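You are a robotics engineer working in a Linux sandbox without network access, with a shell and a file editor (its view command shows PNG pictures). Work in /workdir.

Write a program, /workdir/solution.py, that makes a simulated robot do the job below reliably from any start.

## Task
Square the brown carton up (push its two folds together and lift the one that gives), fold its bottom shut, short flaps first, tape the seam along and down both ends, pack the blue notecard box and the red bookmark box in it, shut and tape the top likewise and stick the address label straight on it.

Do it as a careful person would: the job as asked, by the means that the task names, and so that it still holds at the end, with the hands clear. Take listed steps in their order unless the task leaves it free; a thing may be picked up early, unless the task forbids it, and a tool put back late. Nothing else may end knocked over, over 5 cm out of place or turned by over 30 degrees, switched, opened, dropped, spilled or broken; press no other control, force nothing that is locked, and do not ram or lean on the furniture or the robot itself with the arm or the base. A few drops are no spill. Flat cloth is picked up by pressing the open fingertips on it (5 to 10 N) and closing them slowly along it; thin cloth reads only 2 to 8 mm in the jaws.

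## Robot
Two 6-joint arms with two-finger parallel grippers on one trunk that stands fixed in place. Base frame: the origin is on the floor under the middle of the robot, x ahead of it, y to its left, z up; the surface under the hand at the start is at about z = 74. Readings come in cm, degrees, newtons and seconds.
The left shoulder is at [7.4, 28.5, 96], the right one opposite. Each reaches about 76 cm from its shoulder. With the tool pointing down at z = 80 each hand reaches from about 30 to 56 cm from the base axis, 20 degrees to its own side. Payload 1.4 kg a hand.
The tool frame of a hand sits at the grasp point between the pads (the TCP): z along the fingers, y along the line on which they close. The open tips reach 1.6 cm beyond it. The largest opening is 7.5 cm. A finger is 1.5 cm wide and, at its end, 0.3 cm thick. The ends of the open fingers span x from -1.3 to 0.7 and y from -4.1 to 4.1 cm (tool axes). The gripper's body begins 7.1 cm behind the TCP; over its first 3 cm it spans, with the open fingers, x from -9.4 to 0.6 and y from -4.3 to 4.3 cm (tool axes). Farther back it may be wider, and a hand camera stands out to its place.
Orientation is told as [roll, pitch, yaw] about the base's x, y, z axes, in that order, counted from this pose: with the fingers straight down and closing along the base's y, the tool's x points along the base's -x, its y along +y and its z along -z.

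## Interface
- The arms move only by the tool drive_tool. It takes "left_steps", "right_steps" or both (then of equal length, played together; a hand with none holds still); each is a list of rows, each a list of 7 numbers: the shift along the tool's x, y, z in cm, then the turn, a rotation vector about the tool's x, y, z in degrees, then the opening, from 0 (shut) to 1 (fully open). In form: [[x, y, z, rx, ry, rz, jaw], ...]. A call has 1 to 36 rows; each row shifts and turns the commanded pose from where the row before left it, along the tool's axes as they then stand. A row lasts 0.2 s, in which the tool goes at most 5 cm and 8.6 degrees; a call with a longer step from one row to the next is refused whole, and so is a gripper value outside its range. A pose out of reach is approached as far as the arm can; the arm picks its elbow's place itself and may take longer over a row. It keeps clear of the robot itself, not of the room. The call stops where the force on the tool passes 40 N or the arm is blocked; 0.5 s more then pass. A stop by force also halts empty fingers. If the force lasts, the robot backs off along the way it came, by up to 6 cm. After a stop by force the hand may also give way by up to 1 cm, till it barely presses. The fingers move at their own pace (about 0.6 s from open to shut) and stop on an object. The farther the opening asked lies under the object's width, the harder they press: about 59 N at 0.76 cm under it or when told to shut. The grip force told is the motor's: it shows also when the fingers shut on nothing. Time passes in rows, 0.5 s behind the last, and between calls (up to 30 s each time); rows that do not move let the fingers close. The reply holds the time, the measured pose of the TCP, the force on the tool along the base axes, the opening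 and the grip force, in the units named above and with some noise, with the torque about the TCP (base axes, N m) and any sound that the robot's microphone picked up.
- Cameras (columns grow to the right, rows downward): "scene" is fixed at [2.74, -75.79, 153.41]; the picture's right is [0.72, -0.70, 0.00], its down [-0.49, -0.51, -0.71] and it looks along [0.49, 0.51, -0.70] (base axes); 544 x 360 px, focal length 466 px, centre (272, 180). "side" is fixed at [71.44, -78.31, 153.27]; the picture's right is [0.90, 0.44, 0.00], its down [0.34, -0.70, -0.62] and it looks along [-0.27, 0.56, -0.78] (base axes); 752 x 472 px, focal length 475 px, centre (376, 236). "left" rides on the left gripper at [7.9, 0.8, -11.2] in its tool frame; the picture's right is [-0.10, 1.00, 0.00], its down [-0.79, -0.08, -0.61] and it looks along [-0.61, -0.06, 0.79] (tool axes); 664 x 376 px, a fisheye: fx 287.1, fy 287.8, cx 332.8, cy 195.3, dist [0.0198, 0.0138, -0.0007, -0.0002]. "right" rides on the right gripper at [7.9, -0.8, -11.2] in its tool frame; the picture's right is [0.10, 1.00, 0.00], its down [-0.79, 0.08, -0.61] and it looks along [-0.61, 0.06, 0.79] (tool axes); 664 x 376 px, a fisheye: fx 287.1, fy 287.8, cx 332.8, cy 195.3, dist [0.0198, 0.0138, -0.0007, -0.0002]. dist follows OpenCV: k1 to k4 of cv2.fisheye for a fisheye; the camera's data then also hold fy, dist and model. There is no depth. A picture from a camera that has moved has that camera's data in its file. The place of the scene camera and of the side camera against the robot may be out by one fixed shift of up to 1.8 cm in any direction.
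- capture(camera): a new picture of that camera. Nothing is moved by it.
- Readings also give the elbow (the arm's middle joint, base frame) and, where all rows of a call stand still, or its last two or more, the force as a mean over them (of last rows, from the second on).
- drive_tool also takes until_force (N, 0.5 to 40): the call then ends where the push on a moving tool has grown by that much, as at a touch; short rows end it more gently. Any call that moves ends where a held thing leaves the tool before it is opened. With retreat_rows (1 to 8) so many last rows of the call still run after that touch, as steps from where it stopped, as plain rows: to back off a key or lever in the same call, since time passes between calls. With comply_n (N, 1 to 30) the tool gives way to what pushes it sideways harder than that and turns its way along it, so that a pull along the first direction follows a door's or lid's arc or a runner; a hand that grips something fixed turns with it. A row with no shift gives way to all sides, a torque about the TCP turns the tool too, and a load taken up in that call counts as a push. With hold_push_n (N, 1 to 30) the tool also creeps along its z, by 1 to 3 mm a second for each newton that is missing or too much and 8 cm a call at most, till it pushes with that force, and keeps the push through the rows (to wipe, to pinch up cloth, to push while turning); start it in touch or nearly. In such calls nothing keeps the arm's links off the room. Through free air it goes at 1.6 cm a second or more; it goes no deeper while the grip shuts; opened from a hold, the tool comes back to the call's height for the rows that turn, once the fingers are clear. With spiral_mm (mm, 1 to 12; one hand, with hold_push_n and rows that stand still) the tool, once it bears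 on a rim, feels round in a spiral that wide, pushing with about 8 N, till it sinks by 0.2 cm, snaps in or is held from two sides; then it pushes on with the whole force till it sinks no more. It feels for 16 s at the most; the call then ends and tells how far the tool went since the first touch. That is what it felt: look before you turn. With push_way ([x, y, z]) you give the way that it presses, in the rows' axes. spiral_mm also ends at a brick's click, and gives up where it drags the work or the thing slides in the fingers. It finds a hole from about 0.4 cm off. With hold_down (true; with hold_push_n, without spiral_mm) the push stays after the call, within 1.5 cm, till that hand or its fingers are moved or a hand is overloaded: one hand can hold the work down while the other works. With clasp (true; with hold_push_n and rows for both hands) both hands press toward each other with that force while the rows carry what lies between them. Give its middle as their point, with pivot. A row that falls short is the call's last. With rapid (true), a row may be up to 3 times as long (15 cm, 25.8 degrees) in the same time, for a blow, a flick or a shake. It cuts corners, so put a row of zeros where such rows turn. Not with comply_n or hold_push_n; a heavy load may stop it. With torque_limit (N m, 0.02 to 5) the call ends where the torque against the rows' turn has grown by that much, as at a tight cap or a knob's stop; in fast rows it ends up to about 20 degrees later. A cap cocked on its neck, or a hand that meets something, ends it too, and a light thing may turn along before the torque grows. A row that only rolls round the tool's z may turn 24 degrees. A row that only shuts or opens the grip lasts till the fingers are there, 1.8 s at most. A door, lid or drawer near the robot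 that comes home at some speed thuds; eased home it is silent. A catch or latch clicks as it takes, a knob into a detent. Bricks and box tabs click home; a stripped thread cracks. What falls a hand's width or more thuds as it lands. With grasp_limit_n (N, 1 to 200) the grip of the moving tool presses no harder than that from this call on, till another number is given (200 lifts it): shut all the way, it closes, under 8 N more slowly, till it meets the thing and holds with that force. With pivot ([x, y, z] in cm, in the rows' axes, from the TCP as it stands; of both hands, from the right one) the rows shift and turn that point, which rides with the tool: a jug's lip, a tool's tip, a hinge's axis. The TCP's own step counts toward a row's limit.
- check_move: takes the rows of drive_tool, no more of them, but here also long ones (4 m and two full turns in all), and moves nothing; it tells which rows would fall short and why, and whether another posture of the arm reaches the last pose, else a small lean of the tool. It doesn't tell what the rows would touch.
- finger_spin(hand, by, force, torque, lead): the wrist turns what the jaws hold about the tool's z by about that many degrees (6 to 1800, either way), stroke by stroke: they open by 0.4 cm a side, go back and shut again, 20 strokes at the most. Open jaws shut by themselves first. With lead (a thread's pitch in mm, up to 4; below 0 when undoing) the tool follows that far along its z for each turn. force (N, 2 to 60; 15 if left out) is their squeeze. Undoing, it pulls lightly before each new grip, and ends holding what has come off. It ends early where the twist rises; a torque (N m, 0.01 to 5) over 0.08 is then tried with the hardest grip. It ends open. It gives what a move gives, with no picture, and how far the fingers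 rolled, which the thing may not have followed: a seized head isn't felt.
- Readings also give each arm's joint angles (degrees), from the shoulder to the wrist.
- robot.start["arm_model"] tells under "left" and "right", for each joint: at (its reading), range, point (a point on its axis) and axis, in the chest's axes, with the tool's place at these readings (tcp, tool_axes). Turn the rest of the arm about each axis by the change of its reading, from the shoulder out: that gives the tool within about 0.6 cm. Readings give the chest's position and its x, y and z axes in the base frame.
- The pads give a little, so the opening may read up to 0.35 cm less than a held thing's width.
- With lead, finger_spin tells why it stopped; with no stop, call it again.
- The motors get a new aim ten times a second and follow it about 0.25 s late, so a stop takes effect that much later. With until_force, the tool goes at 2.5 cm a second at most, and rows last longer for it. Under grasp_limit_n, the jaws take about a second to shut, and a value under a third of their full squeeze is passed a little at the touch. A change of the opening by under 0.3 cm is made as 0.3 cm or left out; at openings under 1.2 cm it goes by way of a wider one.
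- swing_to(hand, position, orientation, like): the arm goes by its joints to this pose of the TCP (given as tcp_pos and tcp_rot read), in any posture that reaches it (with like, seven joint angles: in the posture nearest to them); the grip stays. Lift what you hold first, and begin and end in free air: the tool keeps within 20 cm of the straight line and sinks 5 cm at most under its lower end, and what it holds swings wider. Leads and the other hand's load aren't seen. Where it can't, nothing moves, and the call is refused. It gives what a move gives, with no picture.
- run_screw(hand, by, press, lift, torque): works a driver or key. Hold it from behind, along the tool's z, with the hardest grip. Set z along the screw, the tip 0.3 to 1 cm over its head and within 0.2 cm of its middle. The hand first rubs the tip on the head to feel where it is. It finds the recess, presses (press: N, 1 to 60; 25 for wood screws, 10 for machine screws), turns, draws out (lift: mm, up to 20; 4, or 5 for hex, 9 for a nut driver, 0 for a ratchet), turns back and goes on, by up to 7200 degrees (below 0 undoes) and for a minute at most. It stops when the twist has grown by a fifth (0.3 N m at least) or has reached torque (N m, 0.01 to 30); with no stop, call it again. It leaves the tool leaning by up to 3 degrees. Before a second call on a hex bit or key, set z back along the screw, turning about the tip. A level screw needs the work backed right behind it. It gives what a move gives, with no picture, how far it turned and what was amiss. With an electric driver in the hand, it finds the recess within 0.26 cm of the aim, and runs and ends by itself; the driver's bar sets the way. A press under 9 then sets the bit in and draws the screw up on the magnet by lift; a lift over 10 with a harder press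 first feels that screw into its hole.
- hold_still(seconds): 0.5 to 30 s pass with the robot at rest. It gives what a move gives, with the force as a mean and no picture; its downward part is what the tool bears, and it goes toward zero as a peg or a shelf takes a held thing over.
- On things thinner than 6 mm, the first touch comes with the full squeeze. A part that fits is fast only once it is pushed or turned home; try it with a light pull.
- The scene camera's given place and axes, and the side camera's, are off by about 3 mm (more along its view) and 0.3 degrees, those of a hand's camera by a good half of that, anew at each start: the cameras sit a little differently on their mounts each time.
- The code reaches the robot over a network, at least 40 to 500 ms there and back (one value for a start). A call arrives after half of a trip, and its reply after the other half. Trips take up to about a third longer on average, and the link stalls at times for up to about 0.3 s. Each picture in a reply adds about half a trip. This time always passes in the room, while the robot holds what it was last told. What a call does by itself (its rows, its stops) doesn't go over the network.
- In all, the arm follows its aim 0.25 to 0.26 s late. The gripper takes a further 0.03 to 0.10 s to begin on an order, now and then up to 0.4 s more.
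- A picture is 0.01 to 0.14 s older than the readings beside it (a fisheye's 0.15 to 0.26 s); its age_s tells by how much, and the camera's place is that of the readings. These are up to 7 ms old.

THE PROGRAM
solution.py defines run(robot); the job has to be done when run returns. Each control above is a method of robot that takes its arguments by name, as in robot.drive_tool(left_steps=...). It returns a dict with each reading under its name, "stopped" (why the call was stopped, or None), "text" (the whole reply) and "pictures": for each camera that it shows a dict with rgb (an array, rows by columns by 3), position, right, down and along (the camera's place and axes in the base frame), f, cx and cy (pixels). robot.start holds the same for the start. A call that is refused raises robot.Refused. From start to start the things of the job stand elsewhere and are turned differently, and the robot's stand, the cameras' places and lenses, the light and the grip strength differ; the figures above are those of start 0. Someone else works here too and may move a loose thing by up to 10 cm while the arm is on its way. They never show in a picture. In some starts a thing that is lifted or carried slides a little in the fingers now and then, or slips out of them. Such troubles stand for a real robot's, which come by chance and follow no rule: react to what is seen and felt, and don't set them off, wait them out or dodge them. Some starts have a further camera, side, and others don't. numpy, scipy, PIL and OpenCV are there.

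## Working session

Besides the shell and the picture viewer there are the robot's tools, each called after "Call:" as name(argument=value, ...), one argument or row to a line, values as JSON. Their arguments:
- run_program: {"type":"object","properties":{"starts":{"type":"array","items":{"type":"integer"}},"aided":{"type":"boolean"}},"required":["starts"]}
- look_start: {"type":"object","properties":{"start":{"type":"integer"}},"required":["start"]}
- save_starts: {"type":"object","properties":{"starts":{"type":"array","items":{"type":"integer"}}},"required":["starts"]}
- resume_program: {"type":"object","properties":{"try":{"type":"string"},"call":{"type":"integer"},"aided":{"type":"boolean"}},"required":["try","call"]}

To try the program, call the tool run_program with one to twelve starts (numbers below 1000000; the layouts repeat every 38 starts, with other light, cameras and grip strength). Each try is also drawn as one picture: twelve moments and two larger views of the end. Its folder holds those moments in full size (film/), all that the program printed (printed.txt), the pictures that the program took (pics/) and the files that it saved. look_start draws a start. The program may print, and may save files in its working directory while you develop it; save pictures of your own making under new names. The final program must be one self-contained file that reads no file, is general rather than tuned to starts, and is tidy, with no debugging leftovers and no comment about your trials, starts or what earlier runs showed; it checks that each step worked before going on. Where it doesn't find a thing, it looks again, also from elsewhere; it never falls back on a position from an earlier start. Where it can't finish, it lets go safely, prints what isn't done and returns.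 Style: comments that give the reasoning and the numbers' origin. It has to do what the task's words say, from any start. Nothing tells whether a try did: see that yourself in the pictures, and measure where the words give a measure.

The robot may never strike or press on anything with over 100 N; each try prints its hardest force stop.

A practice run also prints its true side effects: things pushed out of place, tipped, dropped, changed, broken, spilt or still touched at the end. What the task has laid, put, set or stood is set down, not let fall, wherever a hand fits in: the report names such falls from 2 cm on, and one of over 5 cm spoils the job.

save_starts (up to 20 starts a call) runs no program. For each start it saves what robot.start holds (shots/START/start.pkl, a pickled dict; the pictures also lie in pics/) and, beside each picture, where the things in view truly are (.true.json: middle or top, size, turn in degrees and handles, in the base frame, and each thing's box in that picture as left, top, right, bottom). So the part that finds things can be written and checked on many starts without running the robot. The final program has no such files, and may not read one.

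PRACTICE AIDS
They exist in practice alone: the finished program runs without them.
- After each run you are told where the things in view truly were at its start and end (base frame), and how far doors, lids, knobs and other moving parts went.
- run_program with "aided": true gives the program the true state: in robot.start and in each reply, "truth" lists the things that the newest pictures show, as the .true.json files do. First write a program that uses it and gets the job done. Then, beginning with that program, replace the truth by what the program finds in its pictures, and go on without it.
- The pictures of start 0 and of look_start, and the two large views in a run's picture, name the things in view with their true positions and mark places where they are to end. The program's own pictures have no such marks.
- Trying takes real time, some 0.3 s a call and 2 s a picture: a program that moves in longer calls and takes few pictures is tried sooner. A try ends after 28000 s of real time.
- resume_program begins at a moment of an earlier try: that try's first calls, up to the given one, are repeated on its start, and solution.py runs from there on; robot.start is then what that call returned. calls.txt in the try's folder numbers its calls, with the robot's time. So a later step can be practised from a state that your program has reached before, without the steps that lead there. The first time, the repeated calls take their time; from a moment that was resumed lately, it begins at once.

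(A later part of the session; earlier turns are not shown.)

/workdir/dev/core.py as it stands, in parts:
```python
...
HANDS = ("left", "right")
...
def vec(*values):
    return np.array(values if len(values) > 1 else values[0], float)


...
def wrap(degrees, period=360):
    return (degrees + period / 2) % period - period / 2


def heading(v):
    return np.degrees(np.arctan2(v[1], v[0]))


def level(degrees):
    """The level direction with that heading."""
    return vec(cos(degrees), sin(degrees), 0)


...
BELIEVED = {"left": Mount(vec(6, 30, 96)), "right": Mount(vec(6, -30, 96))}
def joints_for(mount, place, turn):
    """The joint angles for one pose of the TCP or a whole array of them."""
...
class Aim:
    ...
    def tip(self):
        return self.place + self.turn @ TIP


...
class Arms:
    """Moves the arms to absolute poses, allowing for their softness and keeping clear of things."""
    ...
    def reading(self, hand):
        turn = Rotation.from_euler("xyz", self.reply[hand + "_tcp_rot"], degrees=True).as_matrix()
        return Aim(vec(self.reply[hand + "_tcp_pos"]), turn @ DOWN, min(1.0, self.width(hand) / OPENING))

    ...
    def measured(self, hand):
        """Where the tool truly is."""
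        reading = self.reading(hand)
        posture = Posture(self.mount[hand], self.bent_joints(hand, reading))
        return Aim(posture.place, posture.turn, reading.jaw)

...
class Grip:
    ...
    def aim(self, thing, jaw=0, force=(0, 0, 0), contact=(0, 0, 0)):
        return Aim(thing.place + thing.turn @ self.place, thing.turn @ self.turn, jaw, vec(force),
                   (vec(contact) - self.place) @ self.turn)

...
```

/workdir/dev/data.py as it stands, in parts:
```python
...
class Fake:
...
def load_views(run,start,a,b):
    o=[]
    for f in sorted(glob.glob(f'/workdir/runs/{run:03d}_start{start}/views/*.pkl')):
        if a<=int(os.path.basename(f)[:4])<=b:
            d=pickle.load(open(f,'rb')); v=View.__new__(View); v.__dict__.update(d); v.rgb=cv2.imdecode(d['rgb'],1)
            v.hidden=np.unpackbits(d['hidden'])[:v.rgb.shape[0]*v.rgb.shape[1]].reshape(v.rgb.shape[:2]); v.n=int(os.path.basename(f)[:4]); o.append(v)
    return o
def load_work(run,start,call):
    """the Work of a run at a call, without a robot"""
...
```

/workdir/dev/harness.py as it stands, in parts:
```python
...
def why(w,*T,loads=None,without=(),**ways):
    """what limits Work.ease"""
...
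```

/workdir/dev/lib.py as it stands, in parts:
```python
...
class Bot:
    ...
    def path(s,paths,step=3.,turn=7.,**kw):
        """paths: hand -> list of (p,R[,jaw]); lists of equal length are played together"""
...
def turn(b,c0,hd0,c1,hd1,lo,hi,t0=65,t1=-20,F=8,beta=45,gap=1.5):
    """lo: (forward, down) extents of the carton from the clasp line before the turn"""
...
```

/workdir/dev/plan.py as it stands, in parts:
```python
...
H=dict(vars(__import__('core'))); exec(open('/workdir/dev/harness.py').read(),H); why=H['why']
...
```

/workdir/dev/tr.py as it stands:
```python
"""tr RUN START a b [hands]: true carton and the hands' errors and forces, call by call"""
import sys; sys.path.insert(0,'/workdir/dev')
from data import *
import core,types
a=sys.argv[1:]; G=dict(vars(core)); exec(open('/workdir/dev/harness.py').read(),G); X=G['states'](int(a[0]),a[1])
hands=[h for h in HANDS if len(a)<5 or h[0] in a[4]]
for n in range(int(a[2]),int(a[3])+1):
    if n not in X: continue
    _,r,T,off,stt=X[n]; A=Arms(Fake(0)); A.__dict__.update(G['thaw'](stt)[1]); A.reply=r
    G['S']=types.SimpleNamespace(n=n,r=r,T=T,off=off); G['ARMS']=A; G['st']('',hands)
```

```bash
cd /workdir && cat > dev/jt.py <<'E'
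"""jt RUN START hand calls...: joints, their deflections, tool pose, reported force"""
import sys; sys.path.insert(0,'/workdir/dev')
from plan import *
a=sys.argv[1:]; h={'l':'left','r':'right'}[a[2]]
for n in map(int,a[3:]):
    w=load_work(int(a[0]),a[1],n); A=w.arms; m,c=A.reading(h),A.command[h]; q=joints_for(BELIEVED[h],m.place,m.turn); M=A.measured(h)
    print(n,'q',q.round(),'dq',(joints_for(BELIEVED[h],c.place,c.turn)-q).round(1),'tip',M.tip.round(1),'z',M.turn[:,2].round(2),'x',M.turn[:,0].round(2),'F',vec(A.reply[h+'_wrist_force']).round(),'aimF',A.aim[h].force.round(),why(w,**{h:M},without=['carton']))
E
python3 dev/jt.py 94 8 l 112 113 114 115; python3 dev/jt.py 94 8 r 114 115 134 135 136 137;  python3 dev/jt.py 94 1 l 93 94 95 96 97; python3 dev/jt.py 94 32 l 124 125 126
```

```text
112 q [-38.  17. 141. -12.  -6.  94.] dq [-0.  -0.3  0.4 -0.4  0.   0.4] tip [38.8  8.1 79.1] z [ 0.35 -0.41 -0.84] x [ 0.75  0.66 -0.01] F [ 0. -1.  0.] aimF [0. 0. 0.] lb24-blue no@0:4.4 lJ6=94@0:6.1
113 q [-38.  28. 143. -23.  -6.  93.] dq [ 0.1  2.   0.1 -1.3 -0.3  0.3] tip [38.   8.6 74.1] z [ 0.34 -0.39 -0.86] x [ 0.75  0.66 -0.01] F [-6.  4. 12.] aimF [ 0.  0. -2.] lb30-blue no@0:4.1 lJ6=93@0:6.2
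114 q [-40.  29. 139. -21.  -3.  92.] dq [ -2.2   0.7  -3.2 -12.3 -10.2   2.2] tip [38.8  7.5 74.2] z [ 0.36 -0.36 -0.86] x [0.74 0.67 0.02] F [-8. 15. 12.] aimF [  3. -12.  -3.] lb24-blue no@0:4.2 lJ6=92@0:6.6
115 q [-39.  30. 140. -23.  -4.  92.] dq [-0.8  1.2 -0.6 -0.4 -1.9  0.1] tip [39.1  7.1 74.2] z [ 0.36 -0.39 -0.85] x [0.74 0.67 0.01] F [-3.  6.  7.] aimF [ 0. -1. -2.] lb32-blue no@0:4.2 lJ6=92@0:6.5
114 q [-10.  63.  67.  55.  36. -10.] dq [3.4 1.7 0.9 6.1 7.2 2.1] tip [ 48.9 -27.4  74.3] z [ 0.04  0.58 -0.81] x [-1.    0.07 -0.  ] F [  1. -12.   4.] aimF [-3. 12. -2.] rb22~table@0:7.1 rb22-tape gu@0:7.4
115 q [ 2. 37. 84. 48. 43.  9.] dq [ 2.   1.8  1.2  2.1 -0.  -0.1] tip [ 46.7 -15.7  88.2] z [ 0.11  0.67 -0.73] x [-0.99  0.1  -0.07] F [ 4. -7.  6.] aimF [-0.  1. -5.] rJ4=48@0:9.9 rb30-label f@0:17.8
134 q [ 14.   3. 101.  54.  26.  18.] dq [ 0.2  0.7 -0.1  0.2 -0.4 -0.1] tip [ 35.8 -13.2  98.9] z [ 0.23  0.5  -0.84] x [-0.97  0.08 -0.22] F [ 0.  0. -1.] aimF [0. 0. 0.] rJ4=54@0:8.4 rb17-trunk@0:20.0
135 q [36. 48. 70. 52. -2. 14.] dq [ 0.5  1.1  0.2 -1.2  0.2  0.3] tip [42.9 -2.8 81. ] z [ 0.17  0.06 -0.98] x [-0.93 -0.33 -0.18] F [-4. -3.  2.] aimF [0. 0. 0.] rJ4=53@0:8.9 rb27-label@0:9.3
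136 q [36. 51. 74. 44. -3. 14.] dq [ 0.3  4.4  1.4 -1.4  0.7  0.2] tip [43.4 -2.5 77.2] z [ 0.19  0.06 -0.98] x [-0.92 -0.33 -0.2 ] F [-1. -1. 12.] aimF [ 0.  0. -6.] rb18-label@0:7.0 rb18-label f@0:8.4
137 q [35. 48. 85. 39. -2. 13.] dq [-11.8 -16.6  36.1 -13.7   0.4 -11.8] tip [41.5 -4.7 75.5] z [ 0.16  0.04 -0.99] x [-0.93 -0.34 -0.17] F [ 2.  2. -0.] aimF [-1. -3. -6.] rb19-label@0:7.2 rb18-label f@0:8.9
93 q [-39.  29. 108.  17.  -7.  10.] dq [ 0.4 -0.5  0.3 -0.1  0.2  0.6] tip [38.6  1.2 80.8] z [ 0.31 -0.39 -0.87] x [-0.56  0.66 -0.5 ] F [-0. -0.  0.] aimF [0. 0. 0.] lb17-red boo@0:10.5 lb17-trunk@0:12.3
94 q [-22.  23. 132.  -2. -14. -69.] dq [ 0.5 -0.3  0.   0.2 -0.4  0.3] tip [37.6  7.8 79. ] z [ 0.37 -0.39 -0.84] x [-0.73 -0.69 -0.  ] F [ 0. -0.  0.] aimF [0. 0. 0.] lb19-label@0:4.9 lb19-label f@0:6.8
95 q [-22.  33. 134. -12. -14. -69.] dq [ 0.4  1.6 -0.6 -0.1  0.5  0.4] tip [36.8  8.1 74.1] z [ 0.36 -0.39 -0.85] x [-0.73 -0.69  0.01] F [-3.  4.  9.] aimF [ 0.  0. -2.] lb18-label@0:3.3 lb23-red boo@0:4.4
96 q [-24.  34. 131. -10. -13. -71.] dq [-2.7  0.5 -2.6 -9.6 -5.4 -2.2] tip [37.8  6.9 74.1] z [ 0.36 -0.38 -0.85] x [-0.72 -0.69  0.  ] F [-1.  0.  1.] aimF [  4. -11.  -3.] lb18-label@0:3.1 lb23-red boo@0:5.1
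97 q [-24.  34. 131. -11. -13. -71.] dq [-0.5  1.1 -0.7 -0.6  0.1 -0.1] tip [37.8  6.4 74.2] z [ 0.36 -0.39 -0.85] x [-0.72 -0.69  0.01] F [-2.  5.  7.] aimF [ 1. -2. -2.] lb18-label@0:3.3 lb23-red boo@0:5.1
124 q [-48.  52.  69.  28.  -1.  -0.] dq [-0.   0.   0.3 -0.1  0.1  0.2] tip [ 43.  -11.4  80.2] z [ 0.32 -0.39 -0.86] x [-0.56  0.66 -0.5 ] F [-1.  2. -0.] aimF [0. 0. 0.] lb31-label f@0:7.0 lb32-label@0:7.1
125 q [-49.  57.  71.  21.  -0.  -0.] dq [ 0.2  2.   2.8  2.  -0.3  0.3] tip [ 43.  -11.6  75.3] z [ 0.32 -0.38 -0.87] x [-0.56  0.66 -0.5 ] F [-3.  2.  7.] aimF [ 0.  0. -6.] lb23-label@0:4.8 lb21-label f@0:5.8
126 q [-48.  43. 101.   6.  -0.  -0.] dq [ 0.4  1.6  2.8  7.9 -0.5  0.5] tip [38.1 -5.6 74.8] z [ 0.33 -0.39 -0.86] x [-0.56  0.66 -0.51] F [ 0.  0. -1.] aimF [-2.  2. -6.] lb19-label@0:7.1 lb19-label f@0:8.8
```

```bash
cd /workdir && cat > /tmp/a.py <<'E'
import sys; sys.path.insert(0,'/workdir/dev')
from plan import *
import types,re
for run,start in[(92,8),(94,8),(94,0),(94,1),(94,17),(94,29),(94,32),(92,33),(92,2),(92,6),(87,5)]:
    X=H['states'](run,start); print('--',run,start)
    ks=[n for n in X if n<200 and (lambda a:abs(a['right'].jaw-0.13)<1e-3 and a['right'].force.any())(H['thaw'](X[n][4])[1]['aim'])]
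    for n in ks[:6]:
        _,r,T,off,stt=X[n]; A=Arms(Fake(0)); S=H['thaw'](stt); A.__dict__.update(S[1]); A.reply=r; H['ARMS']=A
        c=S[0]['things']['carton']; F=np.c_[level(c.yaw),level(c.yaw+90),Z]; a=A.aim['right']
        if a.place[2]<80 and abs(a.force[2]+2)<0.01 and np.linalg.norm(a.force)<3: continue
        o=f'#{n} z{a.tip[2]:.0f}'
        for h in HANDS:
            if A.aim[h].force.any(): o+=f" {h[0]} e{H['f1']((A.measured(h).tip-A.aim[h].tip)@F)} F{H['f1'](H['push'](h)@F)}"
        print(o,'sh',T.get('brown carton left wall',{}).get('now'), f'sl{wrap(heading(a.turn[:,2])-c.yaw):.0f}' if n==ks[1] else '')
        if n>ks[0]+3: break
E
python3 /tmp/a.py
```

```text
-- 92 8
#113 z74 l e[0.3 0.4 0.1] F[-13.8 -1.2 -4.9] r e[-0.5 -0.6 0.1] F[13.4 0.7 -3.3] sh 2.0 sl20
#114 z88 l e[0.4 0.3 0.0] F[-3.5 -1.1 -4.3] r e[0.1 -0.1 -0.2] F[0.9 -0.0 -4.2] sh 93.5 
#115 z88 r e[0.1 -0.1 -0.2] F[0.8 -0.0 -4.1] sh 92.7 
#116 z88 r e[0.1 -0.1 -0.2] F[0.8 -0.0 -4.1] sh 92.7 
-- 94 8
#114 z74 l e[1.4 0.1 -0.0] F[-18.5 -5.1 -12.8] r e[0.4 0.0 0.2] F[11.5 0.2 -2.0] sh 2.0 sl-20
#115 z88 l e[0.9 -0.1 -0.0] F[-5.0 -2.3 -7.4] r e[-2.1 -1.1 -0.2] F[6.1 0.5 -6.0] sh 82.8 
#116 z88 r e[-1.1 -0.9 -0.3] F[3.7 1.0 -4.9] sh 82.2 
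#117 z88 r e[-0.4 0.0 -0.9] F[1.7 0.4 -2.8] sh 35.6 
-- 94 0
#126 z74 l e[0.4 0.5 0.0] F[-15.2 -3.2 -7.4] r e[-0.4 -0.5 0.2] F[13.2 0.7 -3.4] sh 2.0 sl0
#127 z88 l e[0.4 0.4 -0.0] F[-4.0 -2.7 -6.0] r e[-1.5 -0.2 -0.2] F[7.8 0.1 -8.3] sh 86.1 
#128 z88 r e[-1.1 -0.2 -0.2] F[5.9 0.2 -7.1] sh 88.1 
#129 z88 r e[-0.9 -0.2 -0.1] F[5.1 0.2 -6.6] sh 88.8 
-- 94 1
#96 z74 l e[0.9 0.2 -0.0] F[-16.9 -0.4 -9.0] r e[-1.6 -0.5 0.2] F[14.5 -0.3 -3.7] sh 2.0 sl-20
#97 z88 l e[0.5 0.4 0.0] F[-4.6 -0.5 -6.0] r e[0.4 0.2 0.0] F[0.9 -0.5 -4.7] sh 91.4 
#98 z88 l e[0.5 0.4 -0.0] F[-4.4 -0.5 -6.1] r e[0.4 0.3 -0.1] F[0.4 -0.3 -4.4] sh 94.7 
#99 z88 r e[0.4 0.3 -0.1] F[0.3 -0.3 -4.4] sh 94.0 
-- 94 17
#114 z74 l e[0.5 0.2 0.0] F[-13.9 -1.1 -5.2] r e[-0.5 -0.2 0.2] F[13.9 -0.4 -4.3] sh 2.0 sl-20
#115 z88 l e[0.5 0.1 -0.0] F[-3.8 -0.9 -4.5] r e[0.3 0.2 -0.2] F[-0.4 0.4 -3.7] sh 94.4 
#116 z88 r e[0.3 0.2 -0.2] F[-0.4 0.5 -3.7] sh 93.6 
#117 z88 r e[0.3 0.2 -0.2] F[-0.4 0.5 -3.8] sh 93.6 
-- 94 29
#152 z74 l e[-0.0 0.3 0.1] F[-12.8 -0.8 -3.8] r e[-0.8 -0.8 0.1] F[14.3 1.5 -5.1] sh 2.0 sl20
#153 z88 l e[0.1 0.1 -0.0] F[-2.4 -0.6 -3.1] r e[-0.3 -0.0 -0.2] F[2.3 0.3 -5.2] sh 93.0 
#154 z88 r e[-0.3 0.0 -0.2] F[2.2 0.3 -5.1] sh 92.3 
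#155 z88 r e[-0.3 0.0 -0.2] F[2.2 0.3 -5.1] sh 92.3 
-- 94 32
#164 z74 l e[0.5 0.6 0.1] F[-15.3 -3.7 -8.1] r e[-0.7 -0.1 0.1] F[13.6 -0.6 -3.6] sh 2.0 sl-20
#165 z88 l e[0.6 0.5 0.1] F[-4.7 -3.7 -7.4] r e[-1.4 -0.4 -0.2] F[6.1 -1.1 -7.1] sh 89.2 
#166 z88 r e[-1.0 -0.4 -0.1] F[5.0 -0.7 -6.5] sh 90.6 
#167 z88 r e[-0.9 -0.4 -0.2] F[4.5 -0.5 -6.1] sh 91.0 
-- 92 33
#114 z74 l e[0.4 0.1 0.1] F[-13.8 -0.9 -4.5] r e[-0.5 -0.5 0.2] F[14.1 -0.1 -3.8] sh 2.0 sl-20
#115 z88 l e[0.4 -0.1 0.1] F[-3.5 -0.7 -4.0] r e[0.2 0.2 -0.2] F[0.0 0.4 -3.8] sh 93.7 
#116 z88 r e[0.2 0.2 -0.2] F[0.1 0.4 -3.9] sh 92.9 
#117 z88 r e[0.2 0.2 -0.2] F[-0.0 0.4 -3.8] sh 92.9 
-- 92 2
#134 z74 l e[0.2 -0.2 0.1] F[-12.2 0.2 -3.6] r e[-0.5 -0.4 0.3] F[15.2 -0.2 -6.8] sh 2.0 sl-20
#135 z88 l e[0.4 -0.2 0.1] F[-2.5 -0.0 -3.2] r e[-0.0 -0.2 -0.1] F[0.5 0.8 -4.2] sh 92.4 
#136 z88 r e[-0.0 -0.2 -0.0] F[0.5 0.8 -4.3] sh 91.5 
#137 z88 r e[-0.0 -0.2 -0.0] F[0.5 0.8 -4.3] sh 91.5 
-- 92 6
#114 z74 l e[0.2 -0.1 0.0] F[-12.1 0.1 -3.6] r e[-0.4 -0.0 0.1] F[13.8 -0.8 -3.4] sh 2.0 sl-20
#115 z88 l e[0.3 -0.1 0.1] F[-2.4 -0.1 -3.3] r e[0.1 0.2 -0.2] F[0.8 0.1 -4.2] sh 92.7 
#116 z88 r e[0.1 0.2 -0.2] F[0.8 0.1 -4.2] sh 91.9 
#117 z88 r e[0.1 0.2 -0.2] F[0.7 0.1 -4.2] sh 91.9 
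-- 87 5
#114 z74 l e[0.5 -0.3 0.1] F[-13.2 0.4 -3.9] r e[-0.3 -0.3 0.1] F[13.0 0.1 -3.3] sh 2.0 sl-20
#115 z88 l e[0.9 -0.8 0.1] F[-3.5 1.0 -3.7] r e[-0.6 -0.0 -0.2] F[4.6 -0.8 -6.3] sh 88.8 
#116 z88 r e[-0.4 0.0 -0.2] F[3.2 -0.4 -5.4] sh 89.5 
#117 z88 r e[-0.2 0.0 -0.2] F[2.1 0.0 -4.7] sh 90.2 
```

```bash
cd /workdir && cat > /tmp/a.py <<'E'
import sys; sys.path.insert(0,'/workdir/dev')
from plan import *
V=load_views(94,8,104,145); print([(v.n,v.camera) for v in V])
ims=[cv2.resize(v.rgb,(500,310)) for v in V if v.camera in('side','scene')][:6]
cv2.imwrite('v/a.png',np.vstack([np.hstack(ims[0::2]),np.hstack(ims[1::2])])[...,::-1])
X=H['states'](94,8)
for n in(134,135,136,137): print(n,[(k[13:],vec(t['centre']).round(1).tolist()) for k,t in X[n][2].items() if k.endswith('wall')])
E
python3 /tmp/a.py
```

```text
[(107, 'right'), (109, 'scene'), (110, 'side'), (122, 'left'), (125, 'right'), (127, 'scene'), (128, 'side'), (131, 'right'), (133, 'scene'), (134, 'side'), (143, 'right'), (145, 'scene')]
134 [('left wall', [40.3, 8.3, 78.4]), ('back wall', [44.1, -8.0, 82.3]), ('right wall', [45.1, -12.3, 78.1])]
135 [('left wall', [40.1, 9.2, 77.9]), ('back wall', [44.4, -7.4, 80.9]), ('right wall', [45.5, -11.3, 77.5])]
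136 [('left wall', [40.3, 10.0, 77.5]), ('back wall', [45.1, -7.1, 77.1]), ('right wall', [46.1, -10.2, 76.4])]
137 [('left wall', [39.0, 8.6, 74.9]), ('back wall', [43.8, -8.5, 75.3]), ('right wall', [44.7, -11.6, 74.5])]
```

View /workdir/v/a.png

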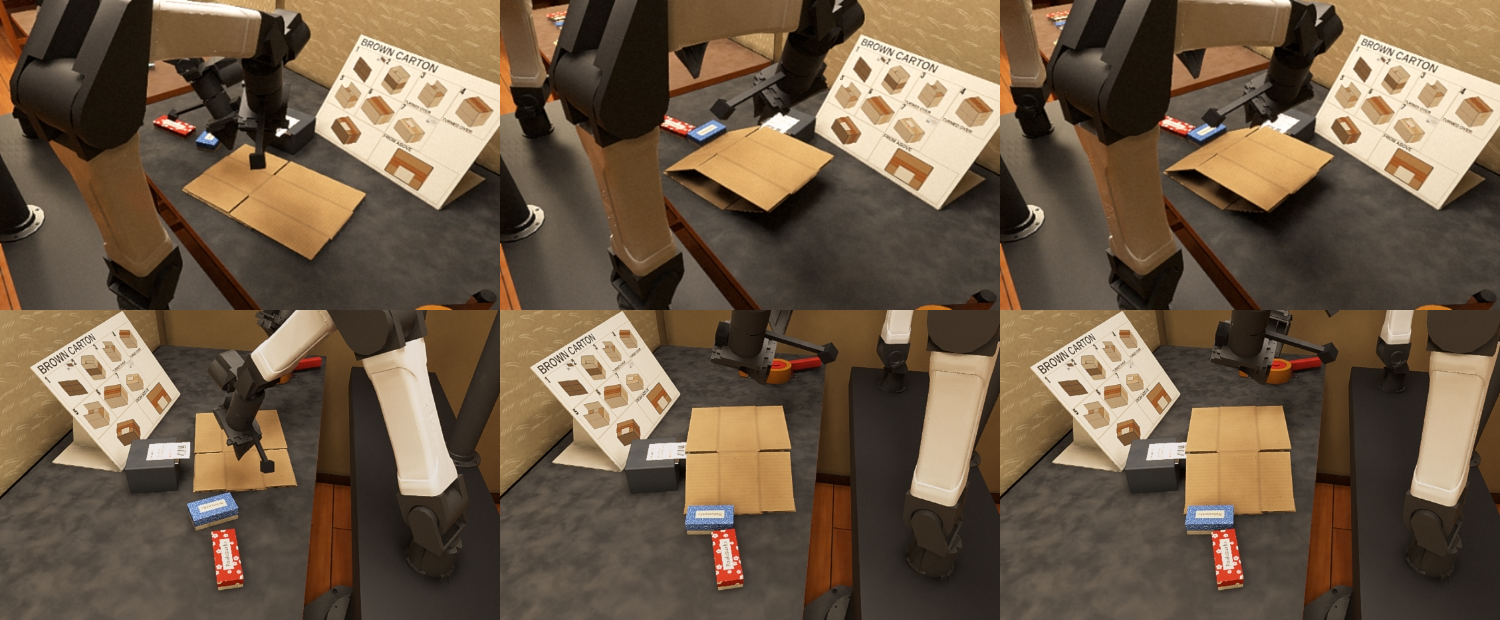

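```bash
cd /workdir && python3 dev/tr.py 94 17 350 355 l | cut -c1-170 | sed -E 's/ B:.*T:/ T:/; s/ th-?[0-9]+//; s/ dz[-.0-9]+//'; python3 dev/tr.py 94 17 372 377 l | cut -c1-170 | sed -E 's/ B:.*T:/ T:/; s/ th-?[0-9]+//; s/ dz[-.0-9]+//'; cat > /tmp/a.py <<'E'
import sys; sys.path.insert(0,'/workdir/dev')
from plan import *
X=H['states'](94,17)
for n in(340,352,353,354,355,356,361,371,372,373,374,375,376,377):
    T,off=X[n][2],X[n][3]; w=load_work(94,17,n); c=w.carton; o=f'#{n} '
    for k in('blue notecard box','red bookmark box'):
        t=T[k]; o+=f"{k[:3]} {H['f1']((vec(t['centre'])+off-c.place)@c.turn)} y{wrap(t['yaw']-c.yaw,180):.0f} t{t['tilt']} "
    print(o,'tcp',H['f1']((w.arms.measured('left').place-c.place)@c.turn))
E
python3 /tmp/a.py
```

```text
#350  c[35.4 -5.9 79.0] hd100 sh89 T:2,0,-8,1 L e[0.3 -0.3 0.6] F[0.1 -0.1 -4.0] w7.2
#351  c[35.4 -5.9 79.0] hd100 sh89 T:2,0,-8,1 L e[0.3 -0.3 0.6] F[0.1 -0.1 -4.0] w7.2
#352  c[35.4 -5.9 79.0] hd100 sh89 T:2,0,-8,1 L e[0.2 -0.2 0.4] F[0.1 -0.2 -3.2] w5.3
#353  c[35.4 -5.9 79.0] hd100 sh89 T:2,0,-8,1 L e[0.0 -0.1 0.0] F[0.0 0.1 0.4] w5.3
#354  c[35.4 -5.9 79.0] hd100 sh89 T:2,0,-8,1 L e[0.1 -0.1 0.0] F[0.0 0.1 0.4] w5.3
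#355  c[35.4 -5.9 79.0] hd100 sh89 T:2,0,-8,1 L e[0.2 0.0 0.4] F[0.4 -0.5 -0.4] w5.3
#372  c[34.9 -6.0 79.0] hd100 sh89 T:2,0,-8,1 L e[0.3 -0.2 0.7] F[0.1 0.4 -3.0] w6.5
#373  c[34.9 -6.0 79.0] hd100 sh89 T:2,0,-8,1 L e[0.2 -0.2 0.4] F[0.1 0.3 -1.7] w4.5
#374  c[34.9 -6.0 79.0] hd100 sh89 T:2,0,-8,1 L e[0.2 -0.3 0.0] F[0.1 0.3 0.5] w4.5
#375  c[34.9 -6.0 79.0] hd100 sh89 T:2,0,-8,1 L e[0.2 -0.2 0.5] F[0.3 -0.4 -0.5] w4.5
#376  c[35.5 -6.2 79.0] hd101 sh89 T:2,-0,-11,1 L e[0.2 -0.4 1.1] F[1.0 -0.2 -2.7] w4.5
#377  c[35.5 -6.2 79.0] hd101 sh89 T:2,-1,-11,1 L e[0.3 -0.1 0.4] F[0.7 -1.1 -0.6] w4.5
#340 blu [21.6 -0.4 -3.4] y-4 t0 red [27.1 -14.9 -3.7] y-19 t0  tcp [12.0 1.1 26.5]
#352 blu [21.3 -0.3 -3.4] y-4 t0 red [27.1 -14.9 -3.7] y-19 t0  tcp [21.4 -0.6 -1.3]
#353 blu [21.3 -0.2 1.2] y-4 t0 red [27.1 -14.9 -3.7] y-19 t0  tcp [21.5 -0.5 3.3]
#354 blu [21.3 -0.2 1.2] y-4 t0 red [27.1 -14.9 -3.7] y-19 t0  tcp [21.5 -0.5 3.3]
#355 blu [-0.9 -0.2 18.8] y-88 t25 red [27.1 -14.9 -3.7] y-19 t0  tcp [-0.0 -0.2 20.7]
#356 blu [-1.0 3.2 -2.3] y-90 t8 red [27.1 -14.9 -3.7] y-19 t0  tcp [-1.0 2.7 -0.1]
#361 blu [-1.0 3.5 -2.7] y89 t0 red [27.1 -14.9 -3.7] y-19 t0  tcp [2.3 3.1 19.9]
#371 blu [-1.0 3.5 -2.7] y89 t0 red [27.1 -14.9 -3.7] y-19 t0  tcp [26.8 -15.2 -1.7]
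#372 blu [-1.0 3.5 -2.7] y89 t0 red [27.1 -14.9 -3.7] y-19 t0  tcp [26.8 -15.2 -1.7]
#373 blu [-1.0 3.5 -2.7] y89 t0 red [26.7 -14.9 -3.7] y-20 t0  tcp [26.9 -15.1 -2.0]
#374 blu [-1.0 3.5 -2.7] y89 t0 red [26.7 -14.9 0.8] y-20 t1  tcp [26.8 -15.1 2.6]
#375 blu [-1.0 3.5 -2.7] y89 t0 red [-0.9 -0.3 18.6] y-88 t25  tcp [-0.2 -0.2 20.3]
#376 blu [-1.2 2.9 -2.7] y-90 t0 red [-1.2 -3.5 -2.0] y89 t7  tcp [-1.2 -3.6 -0.2]
#377 blu [-1.3 2.9 -2.7] y-90 t0 red [-1.1 -3.3 6.4] y89 t7  tcp [-1.3 -3.3 8.2]
```

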